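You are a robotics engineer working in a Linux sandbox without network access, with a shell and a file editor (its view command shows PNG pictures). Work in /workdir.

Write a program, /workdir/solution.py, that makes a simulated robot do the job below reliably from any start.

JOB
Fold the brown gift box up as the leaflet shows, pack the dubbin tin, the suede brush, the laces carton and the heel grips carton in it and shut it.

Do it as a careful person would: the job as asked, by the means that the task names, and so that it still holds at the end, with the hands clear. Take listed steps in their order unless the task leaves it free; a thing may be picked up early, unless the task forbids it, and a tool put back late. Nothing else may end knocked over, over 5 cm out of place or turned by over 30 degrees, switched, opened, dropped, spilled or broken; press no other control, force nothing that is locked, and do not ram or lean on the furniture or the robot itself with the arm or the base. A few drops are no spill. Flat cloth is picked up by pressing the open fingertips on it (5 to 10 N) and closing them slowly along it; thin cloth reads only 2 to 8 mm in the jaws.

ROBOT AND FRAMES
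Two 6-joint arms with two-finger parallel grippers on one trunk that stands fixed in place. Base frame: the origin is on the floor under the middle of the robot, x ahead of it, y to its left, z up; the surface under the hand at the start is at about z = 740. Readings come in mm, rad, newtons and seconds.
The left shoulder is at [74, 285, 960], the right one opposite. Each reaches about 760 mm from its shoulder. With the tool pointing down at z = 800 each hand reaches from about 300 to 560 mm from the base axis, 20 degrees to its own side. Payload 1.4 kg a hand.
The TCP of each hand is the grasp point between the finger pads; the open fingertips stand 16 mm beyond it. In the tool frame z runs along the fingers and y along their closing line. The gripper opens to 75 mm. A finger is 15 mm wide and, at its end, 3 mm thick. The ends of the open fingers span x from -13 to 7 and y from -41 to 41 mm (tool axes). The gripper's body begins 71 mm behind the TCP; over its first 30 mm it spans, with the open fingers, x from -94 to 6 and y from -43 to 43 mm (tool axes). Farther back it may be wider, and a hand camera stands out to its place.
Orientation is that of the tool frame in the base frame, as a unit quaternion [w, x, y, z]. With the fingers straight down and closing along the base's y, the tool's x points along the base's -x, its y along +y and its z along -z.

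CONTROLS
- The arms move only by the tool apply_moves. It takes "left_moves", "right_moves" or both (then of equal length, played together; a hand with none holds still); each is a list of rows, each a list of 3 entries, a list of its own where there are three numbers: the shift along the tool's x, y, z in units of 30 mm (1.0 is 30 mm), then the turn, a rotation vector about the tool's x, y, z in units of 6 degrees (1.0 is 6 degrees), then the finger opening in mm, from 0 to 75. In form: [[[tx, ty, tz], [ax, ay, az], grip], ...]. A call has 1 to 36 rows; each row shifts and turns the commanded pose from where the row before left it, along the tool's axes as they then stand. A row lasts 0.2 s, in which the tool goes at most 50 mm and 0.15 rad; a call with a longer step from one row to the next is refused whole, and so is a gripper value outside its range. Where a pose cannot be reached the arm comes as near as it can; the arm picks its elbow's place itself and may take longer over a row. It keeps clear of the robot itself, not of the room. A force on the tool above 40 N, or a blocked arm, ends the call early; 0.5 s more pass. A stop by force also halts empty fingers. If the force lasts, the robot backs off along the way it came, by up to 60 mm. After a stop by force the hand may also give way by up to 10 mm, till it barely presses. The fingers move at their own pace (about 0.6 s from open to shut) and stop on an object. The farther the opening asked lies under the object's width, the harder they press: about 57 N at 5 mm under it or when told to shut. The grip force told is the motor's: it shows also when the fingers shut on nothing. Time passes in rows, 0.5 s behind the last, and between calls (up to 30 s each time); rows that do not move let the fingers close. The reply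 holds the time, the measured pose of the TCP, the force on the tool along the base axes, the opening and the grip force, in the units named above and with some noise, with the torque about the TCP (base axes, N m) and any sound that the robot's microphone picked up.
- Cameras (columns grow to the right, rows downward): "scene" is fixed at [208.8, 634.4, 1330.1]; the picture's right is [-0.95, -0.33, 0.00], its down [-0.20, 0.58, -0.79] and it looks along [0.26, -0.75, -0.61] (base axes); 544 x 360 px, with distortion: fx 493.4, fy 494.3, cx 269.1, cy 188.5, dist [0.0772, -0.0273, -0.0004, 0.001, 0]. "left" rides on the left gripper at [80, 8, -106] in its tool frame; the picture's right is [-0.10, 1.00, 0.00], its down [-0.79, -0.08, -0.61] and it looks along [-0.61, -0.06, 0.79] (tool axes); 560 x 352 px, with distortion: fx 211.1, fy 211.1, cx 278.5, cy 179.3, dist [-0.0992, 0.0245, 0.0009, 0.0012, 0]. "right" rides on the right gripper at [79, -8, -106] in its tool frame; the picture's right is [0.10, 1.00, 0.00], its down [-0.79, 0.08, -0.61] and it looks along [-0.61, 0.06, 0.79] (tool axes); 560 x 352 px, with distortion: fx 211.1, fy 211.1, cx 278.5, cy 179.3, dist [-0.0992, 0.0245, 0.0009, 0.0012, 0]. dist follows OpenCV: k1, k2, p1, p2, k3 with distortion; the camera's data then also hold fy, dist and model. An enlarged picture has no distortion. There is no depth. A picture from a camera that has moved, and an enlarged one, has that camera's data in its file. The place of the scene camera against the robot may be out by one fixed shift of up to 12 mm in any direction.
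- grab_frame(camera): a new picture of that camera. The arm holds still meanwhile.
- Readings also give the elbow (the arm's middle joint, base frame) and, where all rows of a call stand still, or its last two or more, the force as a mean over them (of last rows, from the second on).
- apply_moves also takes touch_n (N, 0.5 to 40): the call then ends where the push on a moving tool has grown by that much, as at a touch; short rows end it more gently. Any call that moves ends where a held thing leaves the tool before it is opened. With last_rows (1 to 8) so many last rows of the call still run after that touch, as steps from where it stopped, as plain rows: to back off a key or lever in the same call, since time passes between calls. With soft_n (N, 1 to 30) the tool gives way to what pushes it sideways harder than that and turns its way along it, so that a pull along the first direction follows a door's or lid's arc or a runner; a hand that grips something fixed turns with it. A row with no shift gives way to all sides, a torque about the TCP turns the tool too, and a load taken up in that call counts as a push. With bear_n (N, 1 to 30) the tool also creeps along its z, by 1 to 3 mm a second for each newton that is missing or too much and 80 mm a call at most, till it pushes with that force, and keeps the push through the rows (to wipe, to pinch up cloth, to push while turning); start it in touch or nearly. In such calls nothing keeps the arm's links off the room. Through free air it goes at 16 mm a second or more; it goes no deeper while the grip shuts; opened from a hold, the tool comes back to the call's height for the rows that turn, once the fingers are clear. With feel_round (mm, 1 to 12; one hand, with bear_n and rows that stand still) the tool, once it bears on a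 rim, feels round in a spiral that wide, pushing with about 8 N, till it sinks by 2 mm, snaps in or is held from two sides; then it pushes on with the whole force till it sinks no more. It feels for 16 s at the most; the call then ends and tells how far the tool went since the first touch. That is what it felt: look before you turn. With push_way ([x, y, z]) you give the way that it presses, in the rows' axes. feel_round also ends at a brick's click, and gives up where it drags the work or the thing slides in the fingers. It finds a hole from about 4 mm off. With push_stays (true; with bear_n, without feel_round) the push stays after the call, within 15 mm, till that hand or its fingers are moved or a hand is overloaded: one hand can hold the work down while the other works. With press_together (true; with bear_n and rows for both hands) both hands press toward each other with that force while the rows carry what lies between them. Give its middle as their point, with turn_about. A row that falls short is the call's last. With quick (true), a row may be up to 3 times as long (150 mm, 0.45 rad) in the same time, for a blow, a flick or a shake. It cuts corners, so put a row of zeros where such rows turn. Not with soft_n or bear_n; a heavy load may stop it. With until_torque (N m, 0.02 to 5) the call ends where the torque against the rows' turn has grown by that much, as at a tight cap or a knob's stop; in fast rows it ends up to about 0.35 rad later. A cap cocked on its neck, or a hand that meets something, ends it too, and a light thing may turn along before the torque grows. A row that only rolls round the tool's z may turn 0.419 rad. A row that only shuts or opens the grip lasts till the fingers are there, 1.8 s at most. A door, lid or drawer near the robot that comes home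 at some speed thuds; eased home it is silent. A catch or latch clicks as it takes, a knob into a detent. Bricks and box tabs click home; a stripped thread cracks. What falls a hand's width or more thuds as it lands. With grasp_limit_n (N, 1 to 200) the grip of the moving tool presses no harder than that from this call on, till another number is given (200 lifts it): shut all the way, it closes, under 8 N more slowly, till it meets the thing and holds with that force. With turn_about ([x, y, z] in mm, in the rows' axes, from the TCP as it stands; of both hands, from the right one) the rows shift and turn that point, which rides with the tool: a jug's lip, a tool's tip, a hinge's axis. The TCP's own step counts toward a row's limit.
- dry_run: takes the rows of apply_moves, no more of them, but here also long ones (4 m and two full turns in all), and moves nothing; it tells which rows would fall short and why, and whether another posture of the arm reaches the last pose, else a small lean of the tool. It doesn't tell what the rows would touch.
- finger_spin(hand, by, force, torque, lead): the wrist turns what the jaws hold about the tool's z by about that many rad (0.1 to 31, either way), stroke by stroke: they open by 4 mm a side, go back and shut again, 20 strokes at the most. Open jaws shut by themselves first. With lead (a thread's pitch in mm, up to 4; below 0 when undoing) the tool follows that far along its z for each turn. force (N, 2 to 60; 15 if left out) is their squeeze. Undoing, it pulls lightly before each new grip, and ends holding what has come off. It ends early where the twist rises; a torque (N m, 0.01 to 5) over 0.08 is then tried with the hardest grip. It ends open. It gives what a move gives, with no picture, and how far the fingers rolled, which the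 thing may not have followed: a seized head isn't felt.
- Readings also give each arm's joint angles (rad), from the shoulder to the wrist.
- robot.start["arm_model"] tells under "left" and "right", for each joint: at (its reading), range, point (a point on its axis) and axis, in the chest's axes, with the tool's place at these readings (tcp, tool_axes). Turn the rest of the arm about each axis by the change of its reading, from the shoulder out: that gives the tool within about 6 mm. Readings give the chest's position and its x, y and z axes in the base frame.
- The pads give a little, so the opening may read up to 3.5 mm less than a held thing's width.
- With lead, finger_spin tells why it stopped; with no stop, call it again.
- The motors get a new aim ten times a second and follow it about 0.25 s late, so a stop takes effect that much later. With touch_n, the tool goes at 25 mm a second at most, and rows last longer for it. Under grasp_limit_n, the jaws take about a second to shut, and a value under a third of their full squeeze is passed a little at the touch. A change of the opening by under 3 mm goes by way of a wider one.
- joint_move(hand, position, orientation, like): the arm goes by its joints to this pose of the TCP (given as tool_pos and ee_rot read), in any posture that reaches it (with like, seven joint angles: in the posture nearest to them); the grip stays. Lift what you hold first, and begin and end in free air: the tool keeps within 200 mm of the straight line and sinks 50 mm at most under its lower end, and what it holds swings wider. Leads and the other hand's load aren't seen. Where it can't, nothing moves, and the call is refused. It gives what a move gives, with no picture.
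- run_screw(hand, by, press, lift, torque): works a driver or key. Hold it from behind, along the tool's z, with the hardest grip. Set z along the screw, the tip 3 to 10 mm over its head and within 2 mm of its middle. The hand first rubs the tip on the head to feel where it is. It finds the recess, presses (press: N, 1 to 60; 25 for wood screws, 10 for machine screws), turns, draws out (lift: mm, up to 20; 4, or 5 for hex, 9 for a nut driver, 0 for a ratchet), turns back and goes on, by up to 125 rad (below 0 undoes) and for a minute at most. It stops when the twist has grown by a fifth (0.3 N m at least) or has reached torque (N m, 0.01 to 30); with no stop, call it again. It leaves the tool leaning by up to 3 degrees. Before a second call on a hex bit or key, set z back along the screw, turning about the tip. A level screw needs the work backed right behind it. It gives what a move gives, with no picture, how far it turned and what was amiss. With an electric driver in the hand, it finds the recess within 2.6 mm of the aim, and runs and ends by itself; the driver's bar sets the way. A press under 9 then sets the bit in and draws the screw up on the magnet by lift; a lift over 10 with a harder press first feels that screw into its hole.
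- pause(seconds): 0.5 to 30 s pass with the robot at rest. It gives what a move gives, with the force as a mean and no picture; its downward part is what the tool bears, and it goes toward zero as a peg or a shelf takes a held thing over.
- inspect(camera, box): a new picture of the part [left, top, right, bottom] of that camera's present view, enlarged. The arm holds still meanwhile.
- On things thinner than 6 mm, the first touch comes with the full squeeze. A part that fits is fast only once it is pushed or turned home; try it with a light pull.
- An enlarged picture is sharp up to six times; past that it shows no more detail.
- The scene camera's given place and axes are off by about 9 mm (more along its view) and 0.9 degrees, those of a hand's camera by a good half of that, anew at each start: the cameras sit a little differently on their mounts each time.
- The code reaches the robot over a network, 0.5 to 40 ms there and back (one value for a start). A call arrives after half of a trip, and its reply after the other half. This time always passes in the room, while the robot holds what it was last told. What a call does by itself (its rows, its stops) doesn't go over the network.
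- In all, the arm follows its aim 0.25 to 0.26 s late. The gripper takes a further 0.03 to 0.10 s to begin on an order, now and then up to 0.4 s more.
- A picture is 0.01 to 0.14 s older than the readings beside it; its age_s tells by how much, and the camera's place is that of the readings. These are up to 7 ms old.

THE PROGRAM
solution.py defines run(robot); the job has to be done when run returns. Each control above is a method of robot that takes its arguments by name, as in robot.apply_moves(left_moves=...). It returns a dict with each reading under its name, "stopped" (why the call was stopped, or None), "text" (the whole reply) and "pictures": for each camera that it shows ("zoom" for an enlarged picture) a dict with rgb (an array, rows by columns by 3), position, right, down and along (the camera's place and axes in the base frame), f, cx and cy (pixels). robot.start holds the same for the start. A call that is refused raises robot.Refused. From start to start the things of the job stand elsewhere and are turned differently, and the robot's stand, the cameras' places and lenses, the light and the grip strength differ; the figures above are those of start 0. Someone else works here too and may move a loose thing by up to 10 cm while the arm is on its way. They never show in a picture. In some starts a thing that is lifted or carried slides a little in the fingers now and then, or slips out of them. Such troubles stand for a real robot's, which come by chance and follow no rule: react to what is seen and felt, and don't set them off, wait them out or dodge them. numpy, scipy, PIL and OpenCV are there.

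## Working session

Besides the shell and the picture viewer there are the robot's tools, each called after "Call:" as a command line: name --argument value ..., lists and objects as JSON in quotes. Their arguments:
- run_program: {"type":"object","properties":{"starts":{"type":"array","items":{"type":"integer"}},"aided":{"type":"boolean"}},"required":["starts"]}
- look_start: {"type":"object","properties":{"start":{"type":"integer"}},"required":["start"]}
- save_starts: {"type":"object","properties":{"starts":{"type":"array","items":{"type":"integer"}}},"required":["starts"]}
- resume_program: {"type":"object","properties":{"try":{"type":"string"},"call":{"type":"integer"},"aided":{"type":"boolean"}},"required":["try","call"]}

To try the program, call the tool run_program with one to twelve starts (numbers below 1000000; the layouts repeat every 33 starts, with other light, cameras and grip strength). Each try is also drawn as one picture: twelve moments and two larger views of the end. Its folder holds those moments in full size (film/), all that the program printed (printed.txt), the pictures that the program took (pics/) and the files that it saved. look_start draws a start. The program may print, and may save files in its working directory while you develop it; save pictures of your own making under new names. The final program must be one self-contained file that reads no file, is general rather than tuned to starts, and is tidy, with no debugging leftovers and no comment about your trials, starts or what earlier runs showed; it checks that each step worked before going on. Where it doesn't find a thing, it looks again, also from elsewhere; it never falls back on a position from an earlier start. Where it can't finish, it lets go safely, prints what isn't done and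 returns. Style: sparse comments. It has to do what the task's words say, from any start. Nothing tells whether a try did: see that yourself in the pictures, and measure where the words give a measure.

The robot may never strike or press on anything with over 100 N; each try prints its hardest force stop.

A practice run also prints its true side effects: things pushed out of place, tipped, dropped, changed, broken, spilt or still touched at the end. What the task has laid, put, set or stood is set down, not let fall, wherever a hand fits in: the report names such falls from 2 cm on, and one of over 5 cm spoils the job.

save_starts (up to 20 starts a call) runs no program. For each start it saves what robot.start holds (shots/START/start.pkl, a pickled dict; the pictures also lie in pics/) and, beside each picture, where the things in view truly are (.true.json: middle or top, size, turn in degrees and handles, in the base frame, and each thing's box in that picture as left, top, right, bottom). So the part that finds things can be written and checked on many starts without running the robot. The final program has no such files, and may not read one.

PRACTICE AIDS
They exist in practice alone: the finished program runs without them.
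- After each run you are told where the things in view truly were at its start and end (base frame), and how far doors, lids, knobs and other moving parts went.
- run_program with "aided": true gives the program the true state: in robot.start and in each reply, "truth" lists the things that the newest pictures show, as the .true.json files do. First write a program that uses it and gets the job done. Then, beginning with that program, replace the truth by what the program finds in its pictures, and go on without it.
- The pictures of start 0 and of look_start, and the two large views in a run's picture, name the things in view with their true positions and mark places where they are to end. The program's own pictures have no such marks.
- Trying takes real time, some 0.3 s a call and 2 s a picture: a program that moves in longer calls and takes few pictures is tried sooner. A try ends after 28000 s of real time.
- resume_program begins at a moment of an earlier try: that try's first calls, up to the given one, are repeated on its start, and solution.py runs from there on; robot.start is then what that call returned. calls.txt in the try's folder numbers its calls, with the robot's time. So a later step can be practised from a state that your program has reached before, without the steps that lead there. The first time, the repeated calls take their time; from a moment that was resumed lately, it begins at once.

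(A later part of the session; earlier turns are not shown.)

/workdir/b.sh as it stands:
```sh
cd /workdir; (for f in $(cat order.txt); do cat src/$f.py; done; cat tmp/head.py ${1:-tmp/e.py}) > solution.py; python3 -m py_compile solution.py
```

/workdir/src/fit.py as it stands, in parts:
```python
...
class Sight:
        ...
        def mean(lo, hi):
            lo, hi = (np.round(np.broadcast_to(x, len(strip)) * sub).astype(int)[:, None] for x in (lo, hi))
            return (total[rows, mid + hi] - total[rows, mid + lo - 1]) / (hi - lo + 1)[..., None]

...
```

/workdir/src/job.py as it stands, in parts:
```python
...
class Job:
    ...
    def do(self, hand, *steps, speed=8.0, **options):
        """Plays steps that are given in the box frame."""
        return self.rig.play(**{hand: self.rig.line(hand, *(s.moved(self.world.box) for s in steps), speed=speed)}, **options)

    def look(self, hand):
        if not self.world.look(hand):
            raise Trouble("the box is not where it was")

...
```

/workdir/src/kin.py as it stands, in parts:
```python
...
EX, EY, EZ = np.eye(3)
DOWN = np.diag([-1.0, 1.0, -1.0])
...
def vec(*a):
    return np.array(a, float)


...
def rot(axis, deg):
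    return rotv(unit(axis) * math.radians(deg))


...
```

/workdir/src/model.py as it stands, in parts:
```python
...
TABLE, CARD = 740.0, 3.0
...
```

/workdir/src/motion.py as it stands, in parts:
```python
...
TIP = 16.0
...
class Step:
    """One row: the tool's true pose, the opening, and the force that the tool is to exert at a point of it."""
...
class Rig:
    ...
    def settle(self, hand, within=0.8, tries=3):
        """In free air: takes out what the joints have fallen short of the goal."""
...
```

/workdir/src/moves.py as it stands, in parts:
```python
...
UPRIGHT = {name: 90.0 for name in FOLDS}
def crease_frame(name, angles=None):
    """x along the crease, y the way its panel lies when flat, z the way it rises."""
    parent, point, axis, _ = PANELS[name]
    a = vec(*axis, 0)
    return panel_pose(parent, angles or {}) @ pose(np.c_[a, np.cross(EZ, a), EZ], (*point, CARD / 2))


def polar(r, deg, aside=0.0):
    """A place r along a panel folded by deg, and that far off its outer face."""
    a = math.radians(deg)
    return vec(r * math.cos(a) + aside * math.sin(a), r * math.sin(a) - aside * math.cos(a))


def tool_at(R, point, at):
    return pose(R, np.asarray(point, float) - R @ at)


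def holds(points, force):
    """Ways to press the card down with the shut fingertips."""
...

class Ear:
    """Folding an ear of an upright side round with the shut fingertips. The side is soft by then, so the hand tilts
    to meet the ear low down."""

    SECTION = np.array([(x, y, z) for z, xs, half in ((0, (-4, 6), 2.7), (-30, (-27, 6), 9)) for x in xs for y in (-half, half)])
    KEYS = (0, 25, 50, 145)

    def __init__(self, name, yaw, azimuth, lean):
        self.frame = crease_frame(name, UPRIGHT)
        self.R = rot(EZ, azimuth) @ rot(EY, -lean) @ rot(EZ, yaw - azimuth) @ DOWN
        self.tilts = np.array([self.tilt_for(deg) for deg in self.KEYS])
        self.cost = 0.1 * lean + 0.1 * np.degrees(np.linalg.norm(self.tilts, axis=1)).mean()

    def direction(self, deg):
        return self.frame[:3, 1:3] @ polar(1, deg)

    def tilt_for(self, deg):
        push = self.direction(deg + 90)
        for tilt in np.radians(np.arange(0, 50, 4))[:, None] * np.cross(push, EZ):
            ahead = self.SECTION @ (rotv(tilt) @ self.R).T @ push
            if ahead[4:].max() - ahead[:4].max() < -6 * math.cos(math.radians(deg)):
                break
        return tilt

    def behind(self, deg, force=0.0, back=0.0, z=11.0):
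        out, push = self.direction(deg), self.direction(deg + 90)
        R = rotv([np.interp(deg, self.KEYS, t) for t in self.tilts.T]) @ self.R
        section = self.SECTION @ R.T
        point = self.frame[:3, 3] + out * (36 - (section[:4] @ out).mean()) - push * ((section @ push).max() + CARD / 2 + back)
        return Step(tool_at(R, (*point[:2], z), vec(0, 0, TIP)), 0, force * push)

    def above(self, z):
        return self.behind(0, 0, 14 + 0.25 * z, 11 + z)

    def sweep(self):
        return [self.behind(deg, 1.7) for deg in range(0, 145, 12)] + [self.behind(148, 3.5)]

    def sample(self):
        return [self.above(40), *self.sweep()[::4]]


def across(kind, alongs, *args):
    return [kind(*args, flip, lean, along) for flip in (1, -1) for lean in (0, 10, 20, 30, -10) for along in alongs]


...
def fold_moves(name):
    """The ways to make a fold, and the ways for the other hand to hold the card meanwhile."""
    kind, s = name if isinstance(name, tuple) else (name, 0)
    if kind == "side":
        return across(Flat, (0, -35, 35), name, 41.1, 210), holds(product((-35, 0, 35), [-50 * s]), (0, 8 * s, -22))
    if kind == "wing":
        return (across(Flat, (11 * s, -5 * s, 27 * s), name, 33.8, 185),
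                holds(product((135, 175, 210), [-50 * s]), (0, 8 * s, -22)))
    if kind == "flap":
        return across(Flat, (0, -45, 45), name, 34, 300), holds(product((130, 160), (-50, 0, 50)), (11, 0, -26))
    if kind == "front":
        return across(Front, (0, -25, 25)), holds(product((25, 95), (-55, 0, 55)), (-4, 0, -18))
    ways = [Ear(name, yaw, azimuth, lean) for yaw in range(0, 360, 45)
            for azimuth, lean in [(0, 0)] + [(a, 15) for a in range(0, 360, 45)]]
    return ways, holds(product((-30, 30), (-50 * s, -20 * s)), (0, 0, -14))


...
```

```bash
cd /workdir && cat src/job.py tmp/head.py tmp/e.py
```

```text
# ---------------------------------------------------------------- the job

class Job:
    def __init__(self, robot):
        self.robot, self.rig = robot, Rig(robot)
        self.world = None
        self.blocks = []

    def room(self, box=None):
        return Room(self.world.box if box is None else box, self.world.angles, self.blocks)

    def route(self, hand, goal):
        arm, room = self.rig.arm[hand], self.room()
        other = hull_at(OTHER[hand], self.rig.arm[OTHER[hand]].goal)

        def clearance(step):
            P = hull_at(hand, step)
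            return min(room.clearance(P), apart(P, other) - 20)

        first = Step(arm.goal.T, goal.grip)
        need = min(15, room.clearance(hull_at(hand, first)), room.clearance(hull_at(hand, goal))) - 1
        best = min(need, 4), None
        for up, down in ((0, 0), (40, 0), (0, 40), (40, 40), (90, 40), (40, 90), (90, 90), (160, 160), (230, 230)):
            a, b = Step(raised(hand, first.T, up), goal.grip), Step(raised(hand, goal.T, down), goal.grip)
            path = by_joints(hand, first, a)[:99 * up] + by_joints(hand, a, b)[:-1] + [b][:down] + by_joints(hand, b, goal)
            if min(arm.room(s.T) for s in path) < 0:
                continue
            clear = min(map(clearance, path))
            if clear >= best[0]:
                best = clear, path
            if clear >= need:
                break
        return best[1]

    def travel(self, hand, goal):
        path = self.route(hand, goal)
        if path is None:
            aside = self.route(OTHER[hand], rest_step(OTHER[hand]))
            if aside:
                self.rig.play(**{OTHER[hand]: aside})
                path = self.route(hand, goal)
        if path is None:
            raise Trouble(f"no free way for the {hand} hand")
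        self.rig.play(**{hand: path})

    def rest(self, hand):
        if gap(self.rig.arm[hand].goal.T, rest_step(hand).T)[0] > 30:
            self.travel(hand, rest_step(hand))

    def do(self, hand, *steps, speed=8.0, **options):
        """Plays steps that are given in the box frame."""
        return self.rig.play(**{hand: self.rig.line(hand, *(s.moved(self.world.box) for s in steps), speed=speed)}, **options)

    def look(self, hand):
        if not self.world.look(hand):
            raise Trouble("the box is not where it was")

    def shift_box(self, place):
        """Takes the box by an upright side and slides it to that place."""
        W, rig = self.world, self.rig
        start = W.mean[24:27].copy()
        change = np.array([*(place[:2] - start[:2]), wrap(place[2] - start[2])])
        boxes = [W.box_at(start + t * change) for t in np.linspace(0, 1, 5)]
        best = 0, None, None
        for s, hand in product((1, -1), HANDS):
            if W.angles["side", s] > 60:
                for way in across(Handle, (0, -35, 35), s):
                    merit = min(Trial(rig.arm[hand], [way.at(20, 35).moved(b)], self.room(b), ON_FINGER).merit for b in boxes)
                    if merit > 0 and merit - way.cost + 5 > best[0]:
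                        best = merit - way.cost + 5, hand, way
        _, hand, way = best
        if way is None:
            raise Trouble("no way to move the box")
        self.rest(OTHER[hand])
        self.travel(hand, way.at(70, 45).moved(W.box))
        self.look(hand)
        self.do(hand, way.at(20, 45), speed=15)
        self.do(hand, *[way.at(20, 0)] * 4, grasp_limit_n=25)
        n = math.ceil(max(np.linalg.norm(change[:2]) / 12, abs(change[2]) / 3))
        rig.play(**{hand: [way.at(20, 0).moved(W.box_at(start + change * (i + 1) / n)) for i in range(n)]})
        W.mean[24:27] += change
        W.loosen(7, 3)
        self.do(hand, *[way.at(20, 35)] * 3, way.at(70, 35), speed=15, grasp_limit_n=200)
        self.look(hand)

    def take_places(self, name):
        W, rig = self.world, self.rig
        ways, held = fold_moves(name)
        for way in ways:
            way.keys = way.sample()
        best = choose(rig.arm, W.box, ways, held, self.room())
        if best is None:
            raise Trouble(f"no way to reach the {name}")
        merit, hand, way, hold = best
        other = OTHER[hand]
        print("way", name, hand, round(merit, 1), {k: v for k, v in way.__dict__.items() if k in ("flip", "lean", "cost")}, np.degrees(getattr(way, "tilts", 0)).ravel(), move_pts(hold.T, hold.at), hold.T[:3, 2])
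        self.travel(hand, way.above(45).moved(W.box))
        self.look(hand)
        self.travel(other, hold.slack(45).moved(W.box))
        self.do(other, hold.slack(2), hold, speed=12)
        return hand, way, hold

    def let_go(self, hand, hold):
        self.do(OTHER[hand], hold.slack(), hold.slack(60), speed=15)

    def pry(self, name):
        """Leaves a gap under the panel's edge."""
        W, rig = self.world, self.rig
        best = choose_one(rig.arm, W.box, pry_moves(name), self.room())
        if best is None:
            raise Trouble(f"no way to reach the {name}")
        _, hand, way = best
        print("pry", name, best[:2], way.flip, way.lean)
        arm, slant = rig.arm[hand], -2.5
        self.rest(OTHER[hand])
        self.travel(hand, way.astride(slant, 50).moved(W.box))
        self.look(hand)
        for _ in range(6):
            self.do(hand, way.astride(slant, 18), speed=12)
            self.look(hand)
            self.do(hand, way.astride(slant, 9), speed=5)
            rig.settle(hand)
            self.do(hand, way.astride(slant, 0), way.astride(slant, 0, 11), speed=3)
            before = arm.true()[:3, 3]
            self.do(hand, *[way.astride(slant, 0, 11, way.length + 3)] * 5, grasp_limit_n=10)
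            span, outward = arm.width, (arm.true()[:3, 3] - before) @ (W.box @ way.frame)[:3, 1]
            print("   slant", slant, "span", round(span - way.length, 1), "outward", round(outward, 1), rig.last[hand + "_grip_force"])
            held = False
            if span > way.length + 5:
                self.do(hand, way.astride(slant, 0, 22, span - 5), *[way.tipped(t, span, span - 6) for t in (-1, 2, 5, 9, 13, 17, 21, 21)],
                        grasp_limit_n=16)
                self.mark(hand, "tipped")
                held = rig.last[hand + "_grip_force"] > 5
                self.do(hand, way.tipped(6, span, span - 6, 12), *[way.tipped(6, span, way.wide, 2)] * 2)
            else:
                self.do(hand, *[way.astride(slant, 0, 2)] * 2)
            self.do(hand, way.astride(0, 22), speed=10)
            W.loosen(4, 2)
            if held:
                W.expect(name, 9, 3)
                return
            slant += 2 if span <= way.length + 5 and outward > 0 else -1.7
        raise Trouble(f"the {name} does not come up")

    def fold_flat(self, name, wait=12):
        self.pry(name)
        hand, way, hold = self.take_places(name)
        self.do(hand, way.above(15), speed=15)
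        self.look(hand)
        self.do(hand, way.above(6), speed=5)
        self.rig.settle(hand)
        steps = way.sweep()
        self.do(hand, *steps[:5], speed=5)
        self.mark(hand, "up")
        self.do(hand, *steps[5:], steps[-1], speed=6)
        self.mark(hand, "over")
        if wait:
            self.robot.pause(seconds=wait)
        self.do(hand, *[way.arc(deg, 0) for deg in (130, 110, 90, 70)], way.pad((22, 60)), speed=10)
        self.let_go(hand, hold)
        self.world.expect(name, 88, 8)
        self.look(hand)

    def fold_ear(self, name):
        hand, way, hold = self.take_places(name)
        self.do(hand, way.above(0), speed=15)
        steps = way.sweep()
        self.do(hand, *steps[:5], speed=8)
        self.mark(hand, "48")
        self.do(hand, *steps[5:9], speed=8)
        self.mark(hand, "96")
        self.do(hand, *steps[9:], steps[-1], speed=8)
        self.mark(hand, "180")
        self.robot.pause(seconds=10)
        self.do(hand, *[way.behind(deg) for deg in (120, 90, 70)], way.behind(70, z=66), speed=12)
        self.let_go(hand, hold)
        self.world.expect(name, 90, 8)
        self.look(hand)

    def fold_front(self):
        hand, way, hold = self.take_places("front")
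        self.do(hand, way.above(8), way.lead((way.length + 14, 8), -22, 0))
        steps = way.sweep()
        for part in (steps[:4], steps[4:7], steps[7:9], steps[9:]):
            self.do(hand, *part, speed=7)
            self.mark(hand, "sweep")
        steps = way.tuck()
        for part in (steps[:2], steps[2:4], steps[4:]):
            self.do(hand, *part, part[-1], speed=5)
            self.mark(hand, "tuck")
        self.do(hand, *[way.step((-3.5, 18), 0, 0, 0)] * 3)
        self.mark(hand, "squeeze")
        self.do(hand, *[way.step((-3.5, 18), 0, 30, 0)] * 3, way.step((-3.5, 70), 0, 30, 0))
        self.let_go(hand, hold)
        for name in ("front", "rim", "inner"):
            self.world.expect(name, 90, 3)
        self.look(hand)
import sys,glob,os,pickle,copy,traceback; sys.path.insert(0,'/workdir')
from dev import *
TN={'front':'front wall','rim':'wall top','inner':'inner wall','back':'back wall','lid':'lid','flap':'lid flap'}
for _s,_n in((1,'left'),(-1,'right')):
    TN['side',_s]=_n+' side'; TN['front ear',_s]=_n+' front ear'; TN['back ear',_s]=_n+' back ear'; TN['wing',_s]=_n+' lid wing'
USE_TRUTH=True
def take_truth(W,r):
    T={t['name']:t for t in r.get('truth') or []}
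    for k,n in TN.items():
        t=T.get('brown gift box '+n)
        if t: W.expect(k,t['now'],0)
    B=true_box(T.values(),pose,rot,EZ)
    if B is not None:
        W.mean[24:27]=B[0,3],B[1,3],heading(B[:3,0]); W.cov[24:27]=0; W.cov[:,24:27]=0; W.cov[24:27,24:27]=np.diag([1,1,.3])
_pic=World.picture
def _picture(W,hand):
    v=_pic(W,hand)
    W.rig.robot.meta[W.rig.robot.n]=dict(mean=W.mean.copy(),cov=W.cov.copy(),mount=W.rig.arm[hand].mount,travel=W.rig.arm[hand].travel.copy())
    if USE_TRUTH: take_truth(W,W.reply)
    return v
World.picture=_picture
_look=World.look
def _lk(W,hand,*a,**k):
    ok=_look(W,hand,*a,**k); print(W.rig.robot.n,'look',hand,ok,f'q={W.fit.quality:.2f} n={W.fit.count}',tsum(W.reply)); return ok or USE_TRUTH
World.look=_lk
def mark(J,h,tag='',cam=None,box=None):
    rig=J.rig; a=rig.arm[h]; W=J.world; snd=[l for l in rig.last['text'].split('\n') if 'sound' in l.lower() or 'click' in l.lower()]
    r=rig.robot.inspect(camera=cam or h,box=list(box)) if box else rig.robot.grab_frame(camera=cam or h)
    T=inv(W.box)@a.true(); G=inv(W.box)@a.goal.T
    print(rig.robot.n,tag,'at',move_pts(T,a.goal.at),'err',move_pts(T,a.goal.at)-move_pts(G,a.goal.at),'F',a.force@W.box[:3,:3],'w',a.width,rig.last[h+'_grip_force'],tsum(r),*snd)
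Job.mark=mark
def zoom(J,p=(0,0,20),half=90):
    v=View(J.scene0); c=v.pixels(move_pts(J.world.box,p)); c=np.clip(c,(half,half*.66),v.size-(half,half*.66))
    J.robot.inspect(camera='scene',box=[int(c[0]-half),int(c[1]-half*.66),int(c[0]+half),int(c[1]+half*.66)])
def ckpt(J,name):
    r=J.robot; r.pause(seconds=0.5); J.rig.note(r.log[-1][2])
    W={k:v for k,v in J.world.__dict__.items() if k not in('rig','fit','view','reply','seen')}
    arms={h:{**a.__dict__,'goal':a.goal.__dict__} for h,a in J.rig.arm.items()}
    j={k:v for k,v in J.__dict__.items() if k not in('robot','rig','world')}
    os.makedirs('/workdir/ck',exist_ok=True)
    pickle.dump((name,r.n,W,arms,j),open(f"ck_{name}_{r.n}_{J.rig.last['clock']:.1f}.pkl",'wb')); print('CKPT',name,'call',r.n)
def restore(J):
    fs=sorted(glob.glob(f"/workdir/runs/*/ck_*_{J.robot.start['clock']:.1f}.pkl"),key=os.path.getmtime)
    name,n,W,arms,j=pickle.load(open(fs[-1],'rb')); J.robot.n=n; J.robot.n0=n
    J.world=World.__new__(World); J.world.__dict__.update(W); J.world.rig=J.rig; J.__dict__.update(j)
    for h,a in arms.items():
        g=Step(np.eye(4),0); g.__dict__.update(a['goal']); J.rig.arm[h].__dict__.update({**a,'goal':g})
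    print('resumed',name,n); return name
def run(robot):
    robot=Logged(robot); J=Job(robot); rig=J.rig
    robot.extra=lambda:{h:(a.aim.copy(),a.goal.T.copy(),a.q_goal.copy(),a.way.copy()) for h,a in rig.arm.items()}
    try:
        done=restore(J) if robot.start['clock']>0.01 else None
        if done is None: J.scene0=robot.start['pictures']['scene']
        names=[n for n,_ in STAGES]
        for n,f in STAGES[names.index(done)+1 if done else 0:]:
            f(J); ckpt(J,n)
    except Trouble as e:
        print('TROUBLE',e, traceback.format_exc().split('\n')[-9:-2:2])
        for c in('scene','left','right'): print(tsum(robot.grab_frame(camera=c)))
    finally: robot.save()
def truth_start(J):
    B=true_box(J.robot.start['truth'],pose,rot,EZ)
    J.world=World(J.rig,(B[0,3],B[1,3],heading(B[:3,0])),(2,2,1))
    for t in J.robot.start['truth']:
        if t['name'] in('dubbin tin','suede brush','laces carton','heel grips carton'):
            J.blocks.append((pose(rot(EZ,t['yaw']),t['centre']),np.array([-.5,.5])[:,None]*t['size']))
    for h in HANDS:
        J.rest(OTHER[h]); J.travel(h,Step(J.world.box@pose(DOWN,(-20,70*SIDE[h],130)),75)); J.look(h)
def tool(R,p,at=(0,0,TIP)):
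    return pose(R,np.array(p,float)-R@np.array(at,float))
def dry(J,h,poses):
    A=J.rig.arm[h].aim; rows=[]
    for T in poses:
        D=inv(A)@T; rows.append([(D[:3,3]/30).tolist(),(np.degrees(logr(D[:3,:3]))/6).tolist(),60]); A=T
    return J.robot.dry_run(**{h+'_moves':rows})
def sides(J):
    for s in(-1,1): J.fold_flat(('side',s))
def ears(J):
    for n in(('front ear',1),('front ear',-1),('back ear',-1),('back ear',1)): J.fold_ear(n)
STAGES=[('start',truth_start),('sides',sides)]
STAGES=[('start',truth_start),('sides',sides),('ears',ears)]
```

```bash
cd /workdir && cat src/fit.py; cat dev.py pm.py pz.py; ls runs | tail -5; ls runs/038*
```

```text
# ---------------------------------------------------------------- fitting the card to pictures

def in_polygon(pts, poly):
    x, y = pts[..., 0, None], pts[..., 1, None]
    a, b = poly, np.roll(poly, -1, 0)
    cross = (a[:, 1] > y) != (b[:, 1] > y)
    at = a[:, 0] + (y - a[:, 1]) * (b[:, 0] - a[:, 0]) / np.where(a[:, 1] == b[:, 1], 1, b[:, 1] - a[:, 1])
    return (cross & (x < at)).sum(-1) % 2 == 1


NAMES = list(PANELS)
OUTLINES = [np.array(PANELS[n][3], float) for n in NAMES]


def card_marks(step=9.0):
    """Points along the cuts and creases: place, outward direction, panel, and the crease's panel or -1."""
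    marks = []
    for k, outline in [*enumerate(OUTLINES), *((0, np.array(s)) for s in SLOTS)]:
        hole = len(outline) == 4 and k == 0 and abs(outline[0, 0]) < 60
        for a, b in zip(outline, np.roll(outline, -1, 0)):
            length = np.linalg.norm(b - a)
            if length < 7:
                continue
            out = vec(b[1] - a[1], a[0] - b[0]) / length
            if in_polygon((a + b) / 2 + 0.3 * out, outline) != hole:
                out = -out
            n = max(1, round((length - 3) / step))
            for t in (np.arange(n) + 0.5) / n:
                p = a + (b - a) * (1.5 + t * (length - 3)) / length
                beyond = [j for j, o in enumerate(OUTLINES) if j != k and in_polygon(p + 0.5 * out, o)]
                if not beyond:
                    marks.append((*p, *out, k, -1))
                elif PANELS[NAMES[beyond[0]]][0] == NAMES[k]:
                    marks.append((*p, *out, k, beyond[0]))
    return np.array(marks)


MARKS = card_marks()


def all_panel_poses(angles):
    out = {}
    for name, (parent, point, axis, _) in PANELS.items():
        out[name] = np.eye(4) if parent is None else out[parent] @ about(
            (*point, CARD / 2), (*axis, 0), angles.get(name, 0.0))
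    return np.array([out[n] for n in NAMES])


def finger_mask(view, tool, width):
    """Where the hand's own fingers and body stand in its picture."""
    mask = np.zeros(view.rgb.shape[:2], np.uint8)
    parts = [[(x, y, z) for x in (8, -95) for y in (-50, 50) for z in (-68, -80)]]
    for s in (1, -1):
        parts.append([(x, s * (width / 2 + y), z) for z, xs, ys in (
            (18, (-8, 7), (-2, 5)), (-25, (-45, 8), (-2, 14)), (-72, (-95, 8), (-2, 28))) for x in xs for y in ys])
    for part in parts:
        px = view.pixels(move_pts(tool, part))
        cv2.fillConvexPoly(mask, cv2.convexHull(np.clip(px, -5e3, 5e3).astype(np.int32)), 1)
    return cv2.dilate(mask, np.ones((5, 5), np.uint8))


class Sight:
    """The marks of the card as one picture should show them, and how well it shows them at each sideways shift."""

    SUB = 2

    def __init__(self, view, camera, angles, reach, panels=None):
        frames = all_panel_poses(angles)
        eye = camera[:3, 3]
        m = MARKS if panels is None else MARKS[np.isin(MARKS[:, 4], [NAMES.index(n) for n in panels])]
        k, child = m[:, 4].astype(int), m[:, 5].astype(int)
        local_eye = np.einsum("nji,nj->ni", frames[:, :3, :3], eye - frames[:, :3, 3])
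        to_eye = local_eye[k] - np.c_[m[:, :2], np.full(len(m), CARD / 2)]
        facing = (to_eye[:, :2] * m[:, 2:4]).sum(1) / np.linalg.norm(to_eye, axis=1)
        crease = child >= 0
        face = (facing > 0.12) & ~crease
        height = np.where(face, CARD / 2, np.where(to_eye[:, 2] > 0, CARD, 0))
        local = np.c_[m[:, :2], height, np.ones(len(m))]
        P = np.einsum("nij,nj->ni", frames[k], local)[:, :3]
        bent = np.array([abs(angles.get(n, 0.0)) for n in NAMES])[child]
        keep = ~crease | ((bent < 30) & (to_eye[:, 2] > 0.15 * np.linalg.norm(to_eye, axis=1)))
        for j, F in enumerate(frames):
            q, e = (P - F[:3, 3]) @ F[:3, :3], local_eye[j]
            with np.errstate(divide="ignore", invalid="ignore"):
                t = (CARD / 2 - q[:, 2]) / (e[2] - q[:, 2])
            hit = (t > 0) & (t < 1) & (k != j) & (abs(q[:, 2] - CARD / 2) > 2)
            if hit.any():
                keep[hit] &= ~in_polygon((q[hit] + t[hit, None] * (e - q[hit]))[:, :2], OUTLINES[j])

        def shifted(d):
            return view.pixels(P + np.einsum("nij,nj->ni", frames[k][:, :3, :3], d), camera) - px

        px = view.pixels(P, camera)
        along = shifted(np.c_[-m[:, 3], m[:, 2], 0 * k] * 0.1) * 10
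        scale = np.linalg.norm(along, axis=1) + 1e-9
        normal = along[:, ::-1] * (1, -1) / scale[:, None]
        wide = abs((shifted(np.where(crease[:, None], np.c_[m[:, 2:4], 0 * k] * 4.5, EZ * CARD)) * normal).sum(1))
        keep &= view.inside(px, 4) & ((P - eye) @ camera[:3, 2] > 25) & (scale > 0.12)
        keep &= (~crease | (wide > 1.0))
        if view.mask is not None:
            at = np.clip(px, 0, view.size - 1).astype(int)
            keep &= view.mask[at[:, 1], at[:, 0]] == 0
        self.view, self.reach = view, reach
        self.k, self.local, self.px, self.normal = k[keep], local[keep], px[keep], normal[keep]
        self.crease, self.face = crease[keep], face[keep]
        self.score = self.scores(along[keep], wide[keep]) if keep.any() else np.zeros((0, 2 * reach * self.SUB + 1))

    def scores(self, along, wide):
        view, sub, pad = self.view, self.SUB, 14
        s = np.arange(-(self.reach + pad) * sub, (self.reach + pad) * sub + 1) / sub
        length = np.clip(4 * np.linalg.norm(along, axis=1), 3, 9)
        t = np.linspace(-1, 1, 7)[None, :, None] * (along * (length / np.linalg.norm(along, axis=1))[:, None])[:, None]
        grid = (self.px[:, None, None] + t[:, :, None] + s[:, None] * self.normal[:, None, None]).astype(np.float32)
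        grid = grid.reshape(-1, len(s), 2)
        strip = cv2.remap(view.tones(), grid, None, cv2.INTER_LINEAR, borderValue=(0, 0, 0, 1))
        strip = strip.reshape(len(self.px), 7, len(s), 4).mean(1)
        total = np.cumsum(strip, 1)
        rows, mid = np.arange(len(strip))[:, None], np.arange(pad * sub, len(s) - pad * sub)[None]

        def mean(lo, hi):
            lo, hi = (np.round(np.broadcast_to(x, len(strip)) * sub).astype(int)[:, None] for x in (lo, hi))
            return (total[rows, mid + hi] - total[rows, mid + lo - 1]) / (hi - lo + 1)[..., None]

        half = np.clip(wide / 2, 0.5, 7)
        core = np.maximum(half - 0.5, 0.5) * np.where(self.crease, 0.7, 1)
        near, far = half + 0.8, half + np.where(self.crease, 1.8 + 0.7 * half, 2.3)
        middle, left, right = mean(-core, core), mean(-far, -near), mean(near, far)
        dl, dr = left[..., 0] - middle[..., 0], right[..., 0] - middle[..., 0]
        dark = np.maximum(0.75 * np.minimum(dl, dr) + 0.25 * np.minimum(np.maximum(dl, dr), 3 * np.minimum(dl, dr)), 0)
        a, b = mean(-2, -0.5), mean(0.5, 2)
        slope = (mean(3, 5) - mean(0.5, 2.5) + mean(-2.5, -0.5) - mean(-5, -3)) / 2
        jump = np.linalg.norm((b - a - slope)[..., :3] * (1, 1.5, 1.5), axis=-1)
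        level = np.where(self.crease, 0.03, np.where(self.face, np.clip(0.04 * wide, 0.04, 0.2), 0.05))[:, None]
        r = np.where((self.crease | self.face)[:, None], dark, jump) / level
        score = r * r / (1 + r * r) * (0.8 + 0.2 * r / np.maximum(ndimage.maximum_filter1d(r, 13, 1), 1e-6)) ** 3
        return (score * (np.maximum(left[..., 3], right[..., 3]) < 0.05)).astype(np.float32)

    def shifts(self, camera, angles):
        P = np.einsum("nij,nj->ni", all_panel_poses(angles)[self.k], self.local)[:, :3]
        return ((self.view.pixels(P, camera) - self.px) * self.normal).sum(1)


def climb(score, J, prior_at, x, widths):
    """Moves x (in units of its prior spread) so that the shifts J x sit on peaks of the score rows."""
    s = (np.arange(score.shape[1]) - score.shape[1] // 2) / Sight.SUB
    for width in widths:
        for _ in range(3):
            w = score * np.exp(-0.5 * ((s - (J @ x)[:, None]) / width) ** 2)
            mass = w.sum(1) + 1e-9
            target = w @ s / mass
            weight = np.minimum(mass / (Sight.SUB * min(width, 1.5) * 1.5), 1) ** 2 / (0.5 + width) ** 2
            H = (J.T * weight) @ J + np.eye(len(x))
            x = np.linalg.solve(H, (J.T * weight) @ target + prior_at)
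    return x, H


def score_at(score, shifts):
    at = np.clip(np.round(shifts * Sight.SUB).astype(int) + score.shape[1] // 2, 0, score.shape[1] - 1)
    return score[np.arange(len(score)), at]


class Fit:
    """Finds the parameters for which scene(x) = (camera poses in the box frame, folds) matches the pictures."""

    def __init__(self, views, scene, spread, panels=None, tries=6000):
        spread = np.array(spread, float)
        rng = np.random.default_rng(0)
        x = np.zeros(len(spread))
        for stage, reach in enumerate((None, 8, 5)):
            cameras, angles = scene(x * spread)
            if reach is None:
                probe = [Sight(v, c, angles, 1, panels) for v, c in zip(views, cameras)]
                swing = np.linalg.norm(self.slopes(probe, scene, x, spread), axis=1)
                reach = int(np.clip(2.8 * np.percentile(swing, 80), 6, 45)) if len(swing) else 6
            sights = [Sight(v, c, angles, reach, panels) for v, c in zip(views, cameras)]
            score = np.concatenate([s.score for s in sights])
            J = self.slopes(sights, scene, x, spread)
            if len(score) < 4:
                self.x, self.H, self.count, self.quality, self.sights = x * spread, np.eye(len(x)), 0, 0.0, []
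                self.sigma = spread
                return
            score -= 0.7 * score.mean(1, keepdims=True)
            peaks = np.maximum(score, 0)
            if stage == 0:
                step = self.search(score, peaks, J, rng, tries, reach)
            else:
                step, H = climb(peaks, J, -x, np.zeros(len(x)), (2.5, 1.5, 1) if stage == 1 else (1.2, 0.8))
            x = x + step
        self.x, self.H, self.sights = x * spread, H, sights
        self.sigma = np.sqrt(np.diag(np.linalg.inv(H))) * spread
        self.hits = score_at(ndimage.maximum_filter1d(peaks, 3, 1), J @ step)
        self.k = np.concatenate([s.k for s in sights])
        self.count, self.quality = len(self.hits), float(self.hits.mean())

    @staticmethod
    def slopes(sights, scene, x, spread):
        columns = []
        for d in np.eye(len(x)) * 0.02:
            cameras, angles = scene((x + d) * spread)
            columns.append(np.concatenate([s.shifts(c, angles) for s, c in zip(sights, cameras)]) / 0.02)
        return np.array(columns).T

    @staticmethod
    def search(score, peaks, J, rng, tries, reach):
        n = J.shape[1]
        X, value = rng.normal(size=(tries, n)) * 1.1, None
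        for blur, noise in ((reach / 9, 0.35), (reach / 14, 0.18), (reach / 22, 0.08), (reach / 30, 0)):
            soft = ndimage.gaussian_filter1d(score, max(blur, 0.7) * Sight.SUB, axis=1) * max(blur / 1.2, 1)
            value = score_at(soft, X @ J.T).sum(1) - 0.25 * (X * X).sum(1)
            X = X[np.argsort(-value)[:60]]
            if noise:
                X = np.concatenate([X, np.repeat(X, tries // 120, 0) + noise * rng.normal(size=(tries // 120 * 60, n))])
        ends = [climb(peaks, J, np.zeros(n), x, (3, 2, 1.2))[0] for x in X[:48:6]]
        return max(ends, key=lambda x: score_at(score, J @ x).sum() - 0.25 * x @ x)


# Outline of a finger: (z, x) of the slanted edge of its inner face, (z, thickness) of its straight edge.
FINGER_SLANT = np.array([(-32, -38.9), (-24, -33.4), (-16, -28.2), (-8, -23.2), (0, -18), (6, -12.9), (10, -9.3),
                         (13, -6.7)])
FINGER_BACK = np.array([(-54, 24.2), (-46, 22.3), (-38, 19), (-30, 15.6), (-22, 12.3), (-14, 9), (-6, 6.8), (0, 5.7),
                        (6, 4.7), (10, 3.9)])


def camera_mount(view, mount, width):
    """The camera's true pose on the tool, from the outline of the fingers in its picture, and how well it fits."""
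    marks = []
    for s in (1, -1):
        marks += [((x, s * width / 2, z), (d, 0, 1), -EX)
                  for (z, x), d in zip(FINGER_SLANT, np.gradient(*FINGER_SLANT.T[::-1]))]
        marks += [((6, s * (width / 2 + y), z), (0, s * d, 1), s * EY)
                  for (z, y), d in zip(FINGER_BACK, np.gradient(*FINGER_BACK.T[::-1]))]
        marks.append(((6, s * (width / 2 + 1.3), 16), EY, EX))
    P, along, outward = np.array(marks).transpose(1, 0, 2)

    def camera(x):
        return mount @ pose(rotv(np.radians(x[:3] * 0.5)), x[3:] * (4, 4, 7))

    x = np.zeros(6)
    for reach in (40, 6):
        px = view.pixels(P, camera(x))
        t = view.pixels(P + 0.1 * along, camera(x)) - px
        t /= np.linalg.norm(t, axis=1)[:, None]
        n = t[:, ::-1] * (1, -1)
        n *= np.sign(((view.pixels(P + 0.1 * outward, camera(x)) - px) * n).sum(1))[:, None]
        s = np.arange(-2 * reach - 4, 2 * reach + 5) / 2
        grid = px[:, None, None] + vec(-1.2, 0, 1.2)[:, None, None] * t[:, None, None] + s[:, None] * n[:, None, None]
        strip = cv2.remap(view.tones(), grid.reshape(-1, len(s), 2).astype(np.float32), None, cv2.INTER_LINEAR)
        strip = strip.reshape(len(P), 3, len(s), 4).mean(1)
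        light = np.exp(strip[..., 0])
        warm = light * (0.5 + strip[..., 1] + strip[..., 2])
        r = np.maximum(2 * (warm[:, 6:-2] - warm[:, 2:-6]) / (light[:, 8:] + light[:, :-8]), 0)
        score = r / (r + 0.3) * (r / np.maximum(ndimage.maximum_filter1d(r, 9, 1), 1e-6)) ** 4
        J = np.array([((view.pixels(P, camera(x + d)) - px) * n).sum(1) / 0.02 for d in np.eye(6) * 0.02]).T
        score, J = np.tile(score, (5, 1)), np.tile(J, (5, 1))
        if reach > 6:
            step = Fit.search(score - 0.7 * score.mean(1, keepdims=True), 2 * score, J, np.random.default_rng(0), 6000,
                              reach)
        else:
            step = climb(2 * score, J, -x, np.zeros(6), (2, 1.2, 0.8))[0]
        x = x + step
    return camera(x), float(score_at(score, J @ step).mean())
"""Development harness: logs every call."""
import pickle, atexit, time
import numpy as np
np.set_printoptions(precision=1,suppress=True,linewidth=170)
class Logged:
    def __init__(s,robot):
        s.r=robot; s.start=robot.start; s.Refused=robot.Refused; s.log=[('start',{},robot.start,None)]; s.extra=None; s.n=0; s.n0=0; s.meta={}
    def __getattr__(s,name):
        f=getattr(s.r,name)
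        def call(**kw):
            s.n+=1
            r=f(**kw)
            s.log.append((name,kw,r,s.extra() if s.extra else None)); return r
        return call
    def save(s): pickle.dump([('skip',{},{},None)]*s.n0+s.log,open('log.pkl','wb')); pickle.dump(s.meta,open('meta.pkl','wb'))
def true_box(truth,pose,rot,EZ):
    b=[t for t in truth if t['name']=='brown gift box']
    if not b: return None
    b=b[0]
    return pose(rot(EZ,b['yaw']+90),(b['centre'][0],b['centre'][1],740))
SHORT={'left side':'Ls','right side':'Rs','left front ear':'Lfe','right front ear':'Rfe','left back ear':'Lbe','right back ear':'Rbe','front wall':'fw','wall top':'wt','inner wall':'iw','back wall':'bw','lid':'lid','lid flap':'flap','left lid wing':'Lw','right lid wing':'Rw'}
def tsum(r):
    out=[]
    for t in r.get('truth') or []:
        n=t['name']
        if n=='brown gift box': out.append(f"box{[int(x) for x in t['centre']]}y{t['yaw']+90:.0f}t{t['tilt']}")
        elif n.startswith('brown') and 'now' in t and abs(t['now'])>0.5: out.append(f"{SHORT[n[15:]]}={t['now']:.0f}")
    return ' '.join(out)
# pm.py run ncol scale calls... : montage of logged pictures by call number (a:b ranges allowed)
import sys,pickle,glob,os,numpy as np,cv2
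from PIL import Image
run=sys.argv[1]
if run=='-': run=max(glob.glob('/workdir/runs/*'),key=os.path.getmtime)
else: run=sorted(glob.glob(f'/workdir/runs/{run}*'))[0]
L=pickle.load(open(run+'/log.pkl','rb')); ncol=int(sys.argv[2]); sc=float(sys.argv[3]); ks=[]
for a in sys.argv[4:] or [f'1:{len(L)}']:
    ks+=list(range(*map(int,a.split(':')))) if ':' in a else [int(a)]
ims=[]
for k in ks:
    if k<len(L):
      for n,p in (L[k][2].get('pictures') or {}).items():
        im=np.ascontiguousarray(p['rgb']); f=sc*560/im.shape[1]; im=cv2.resize(im,None,fx=f,fy=f,interpolation=cv2.INTER_AREA if f<1 else cv2.INTER_CUBIC)
        cv2.putText(im,f"{k} {L[k][1].get('camera','')}",(4,14),0,.5,(255,255,0),1,cv2.LINE_AA); ims.append(im)
h=max(i.shape[0] for i in ims); w=max(i.shape[1] for i in ims); M=np.zeros(((len(ims)+ncol-1)//ncol*h,ncol*w,3),np.uint8)
for k,i in enumerate(ims): M[k//ncol*h:k//ncol*h+i.shape[0],k%ncol*w:k%ncol*w+i.shape[1]]=i
Image.fromarray(M).save('/workdir/tmp/m.png'); print(run,len(ims))
# pz.py run ncol x0 y0 x1 y1 scale calls : crops
import sys,pickle,glob,os,numpy as np,cv2
from PIL import Image
run=sys.argv[1]
run=max(glob.glob('/workdir/runs/*'),key=os.path.getmtime) if run=='-' else sorted(glob.glob(f'/workdir/runs/{run}*'))[0]
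L=pickle.load(open(run+'/log.pkl','rb')); ncol,x0,y0,x1,y1=map(int,sys.argv[2:7]); sc=float(sys.argv[7]); ims=[]
for k in map(int,sys.argv[8:]):
    for n,p in (L[k][2].get('pictures') or {}).items():
        im=cv2.resize(np.ascontiguousarray(p['rgb'][y0:y1,x0:x1]),None,fx=sc,fy=sc,interpolation=cv2.INTER_CUBIC)
        im=(255*(im/255.)**.7).astype(np.uint8)
        cv2.putText(im,f"{k}",(4,14),0,.5,(255,255,0),1,cv2.LINE_AA); ims.append(im)
h,w=ims[0].shape[:2]; M=np.zeros(((len(ims)+ncol-1)//ncol*h,ncol*w,3),np.uint8)
for k,i in enumerate(ims): M[k//ncol*h:k//ncol*h+h,k%ncol*w:k%ncol*w+w]=i
Image.fromarray(M).save('/workdir/tmp/m.png')
034_start4
035_start4
036_start4
037_start4
038_start4
calls.txt
ck_ears_131_257.5.pkl
film
film.png
log.pkl
meta.pkl
pics
printed.txt
solution.py
```

```bash
cd /workdir && ls start0/pics shots/4 shots/4/pics; cat runs/038_start4/printed.txt | sed -E 's/ +/ /g' | cut -c1-220 | head -60
```

```text
shots/4:
pics
start.pkl

shots/4/pics:
000_left.json
000_left.png
000_left.true.json
000_right.json
000_right.png
000_right.true.json
000_scene.json
000_scene.png
000_scene.true.json

start0/pics:
000_left.json
000_left.png
000_right.json
000_right.png
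000_scene.json
000_scene.png
resumed sides 70
way ('front ear', 1) left 6.9 {'cost': np.float64(3.1)} [-12. 0. 0. -7.3 -3.4 0. -5.1 -6.1 0. 29.5 -20.6 0. ] [ 30. -50. 3.] [ 0. 0.3 -1. ]
72 look left True q=0.46 n=268 box[370, -40, 741]y-2t0 Lfe=-8 Rs=76 Rfe=-3 Ls=85 Rbe=-3 Lbe=-8
77 48 at [-86.2 79.6 12. ] err [4.5 1.3 1. ] F [-4.7 5.9 2.9] w 0.0 9.6 box[370, -40, 741]y-2t0 Lfe=48 Rs=76 Rbe=-3 Ls=88 Rfe=-3
79 96 at [-81.4 78.6 8. ] err [-6.6 13.8 -3. ] F [-5.1 9.4 4.7] w 0.0 9.4 box[371, -40, 741]y-2t0 Lfe=60 Rs=76 Rbe=-3 Ls=92 Rfe=-3
81 180 at [-58.6 99.3 9.9] err [-19.6 25.7 -1.1] F [-8.5 3.5 4.7] w 0.0 9.6 box[381, -38, 741]y-6t0 Lfe=66 Rs=76 Rbe=-3 Ls=90 Rfe=-3
85 look left True q=0.46 n=263 box[382, -38, 742]y-7t0 Lfe=37 Rs=76 Rbe=-3 Ls=82 Rfe=-3
way ('front ear', -1) right 5.6 {'cost': np.float64(3.1)} [ 12. 0. -0. 7.3 -3.4 0. 5.1 -6.1 0. -29.5 -20.6 0. ] [30. 50. 3.] [-0.2 -0.2 -1. ]
87 look right True q=0.48 n=278 box[382, -38, 742]y-7t0 Rfe=-3 Lfe=37 Rs=76 Ls=82 Rbe=-3 Lbe=-8
92 48 at [-85.4 -78.1 12.6] err [5.3 0.2 1.6] F [-3.7 -5.2 2.6] w 0.0 0.2 box[382, -38, 741]y-7t0 Rfe=46 Ls=82 Lbe=-8 Rs=93 Lfe=37
94 96 at [-80.5 -79.5 6.1] err [ -5.7 -14.7 -4.9] F [-5.1 -7.3 3.5] w 0.0 0.0 box[382, -38, 741]y-7t0 Rfe=63 Ls=82 Lbe=-8 Rs=92 Lfe=37
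96 180 at [ -54.6 -104.5 8.9] err [-15.7 -30.9 -2.1] F [-7.7 -3.6 4. ] w 0.0 0.0 box[393, -40, 741]y-1t0 Rfe=56 Ls=82 Lbe=-8 Rs=87 Lfe=37
100 look right True q=0.47 n=224 box[398, -36, 741]y-1t0 Rfe=47 Ls=82 Lbe=-8 Rs=85 Lfe=37 Rbe=-3
way ('back ear', -1) right 7.4 {'cost': np.float64(2.6)} [ 12. -0. 0. 7.3 3.4 -0. 5.1 6.1 -0. -13.1 9.2 0. ] [-30. 50. 3.] [-0.4 -0.4 -0.8]
102 look right True q=0.45 n=140 box[406, -26, 742]y-3t0 Rbe=-3 Ls=82 Rs=81 Lfe=37 Lbe=-8
107 48 at [ 109.2 -129.7 -1.1] err [ 14.8 -50.4 -12.1] F [ -8.9 -11.8 14.4] w 0.0 4.1 box[406, -26, 741]y-3t0 Rbe=-3 Ls=82 Lfe=37 Rs=81 Lbe=-8
109 96 at [ 108. -127.6 -0.7] err [ 39.8 -62.6 -11.7] F [10.6 -9.1 10.4] w 0.0 0.0 box[406, -26, 741]y-3t0 Rbe=-3 Ls=82 Lfe=37 Rs=81 Lbe=-8
111 180 at [ 106. -129. 0.2] err [ 66. -55.2 -10.8] F [12.2 -4.7 9.5] w 0.0 0.0 box[406, -26, 741]y-3t0 Rbe=-3 Ls=82 Lfe=37 Rs=81 Lbe=-8
115 look right True q=0.49 n=116 box[398, -10, 741]y-3t0 Rbe=17 Ls=82 Rs=90 Lfe=37 Lbe=-8
way ('back ear', 1) left 6.7 {'cost': np.float64(3.3)} [-16. -0. 0. -18.1 8.5 0. -12.9 15.3 0. 13.1 9.2 -0. ] [-30. -50. 3.] [ 0.4 0.4 -0.8]
117 look left True q=0.43 n=146 box[398, -9, 742]y-3t0 Rbe=16 Lbe=-8 Rs=88 Ls=82 Lfe=37
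122 48 at [94.5 68.8 18.2] err [ 0.2 -10.6 7.2] F [-11. 2. 2.1] w 0.0 9.7 box[338, 70, 742]y-6t0 Rbe=26 Rw=1 Rs=95 Lbe=-8 Ls=82 fw=-1
124 96 at [60.8 65. 6.6] err [-8. 0.1 -4.4] F [13.9 -3.5 -1.3] w 0.0 9.6 box[338, 70, 742]y-6t0 Rbe=26 Rw=1 Rs=95 Lbe=-8 Ls=82 fw=-1
126 180 at [32.6 88.5 6.4] err [-7.9 15.5 -4.6] F [11.2 -5.1 -0.8] w 0.0 9.5 box[338, 70, 742]y-6t0 Rbe=26 Rw=1 Lbe=-8 Rs=95 Ls=82 fw=-1
130 look left True q=0.39 n=139 box[319, 75, 742]y-11t0 Rbe=14 Rw=1 Rs=85 Lbe=-8 Ls=82 fw=-1
CKPT ears call 131
```

View /workdir/runs/038_start4/film.png

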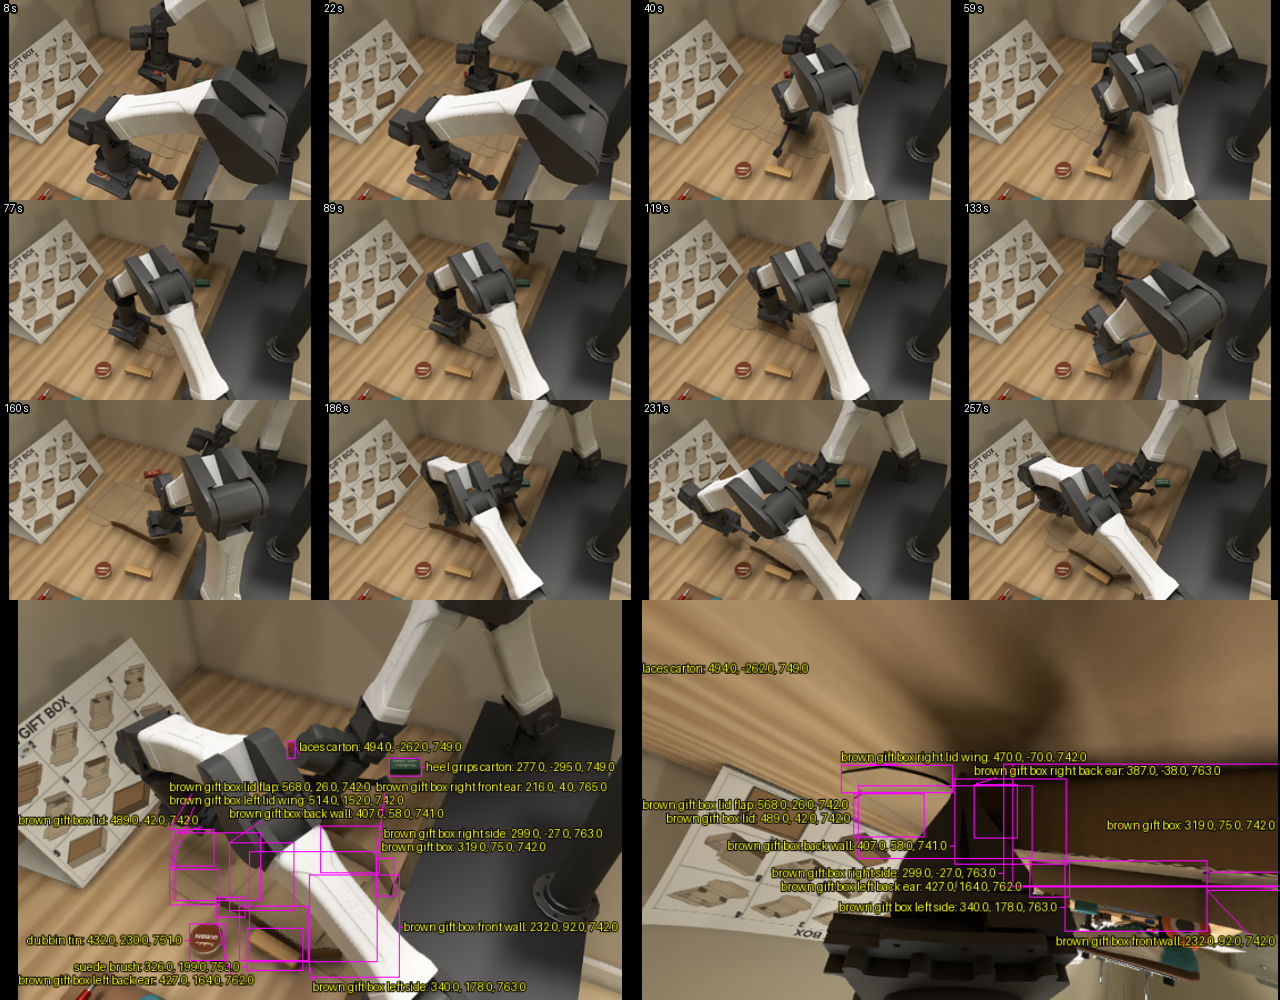

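```bash
cd /workdir && python3 - <<'E'
import re
p='src/moves.py'; s=open(p).read()
a=s.index('class Ear:'); b=s.index('def across(')
s=s[:a]+'''class Ear:
    """Folding an ear of an upright side round with the shut fingertips. The side is soft by then, so the hand tilts
    to meet the ear low down, and rises as it goes to keep the ear off the floor."""

    SECTION = np.array([(x, y, z) for z, xs, half in ((0, (-4, 6), 2.7), (-22, (-22, 6), 7)) for x in xs for y in (-half, half)])

    def __init__(self, name, yaw, azimuth, lean):
        self.frame = crease_frame(name, UPRIGHT)
        self.R = rot(EZ, azimuth) @ rot(EY, -lean) @ rot(EZ, yaw - azimuth) @ DOWN
        self.section = self.SECTION @ self.R.T
        self.cost = 0.1 * lean + 0.15 * max(self.overhang(90), self.overhang(140), 0)
        self.low = max(self.overhang(0), self.overhang(30) - 1, self.overhang(60) - 4) < -1

    def direction(self, deg):
        return self.frame[:3, 1:3] @ polar(1, deg)

    def overhang(self, deg):
        ahead = self.section @ self.direction(deg + 90)
        return ahead[4:].max() - ahead[:4].max()

    def behind(self, deg, force=0.0, back=0.0, up=0.0):
        out, push = self.direction(deg), self.direction(deg + 90)
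        point = (self.frame[:3, 3] + out * (36 - (self.section[:4] @ out).mean())
                 - push * ((self.section @ push).max() + CARD / 2 + back))
        z = np.interp(deg, (10, 90), (12, 22)) + up
        return Step(tool_at(self.R, (*point[:2], z), vec(0, 0, TIP)), 0, force * push)

    def above(self, z):
        return self.behind(0, 0, 18 + 0.25 * z, z)

    def sweep(self):
        return [self.behind(deg, 1.7) for deg in range(0, 145, 12)] + [self.behind(150, 3.5)]

    def sample(self):
        return [self.above(40), *self.sweep()[::4]]


'''+s[b:]
s=s.replace('''    ways = [Ear(name, yaw, azimuth, lean) for yaw in range(0, 360, 45)
            for azimuth, lean in [(0, 0)] + [(a, 15) for a in range(0, 360, 45)]]
    return ways, holds(product((-30, 30), (-50 * s, -20 * s)), (0, 0, -14))''','''    ways = [Ear(name, *way) for way in product(range(0, 360, 30), range(0, 360, 30), (15, 25, 35))]
    return [way for way in ways if way.low], holds(product((-30, 30), (-45 * s, -15 * s)), (0, 0, -20))''')
open(p,'w').write(s)
p='src/job.py'; s=open(p).read()
s=s.replace('''        self.do(hand, way.above(0), speed=15)
        steps = way.sweep()''','''        self.do(hand, way.above(10), speed=15)
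        self.look(hand)
        self.do(hand, way.above(0), speed=5)
        self.rig.settle(hand)
        steps = way.sweep()''')
s=s.replace("way.behind(70, z=66)","way.behind(70, up=55)")
s=s.replace('''np.degrees(getattr(way, "tilts", 0)).ravel(), ''','''getattr(way, "R", np.eye(3))[:, [0, 2]].T.ravel(), ''')
s=s.replace("need = min(15,","need = min(25,")
open(p,'w').write(s)
E
sh b.sh
```

```text
(no output)
```

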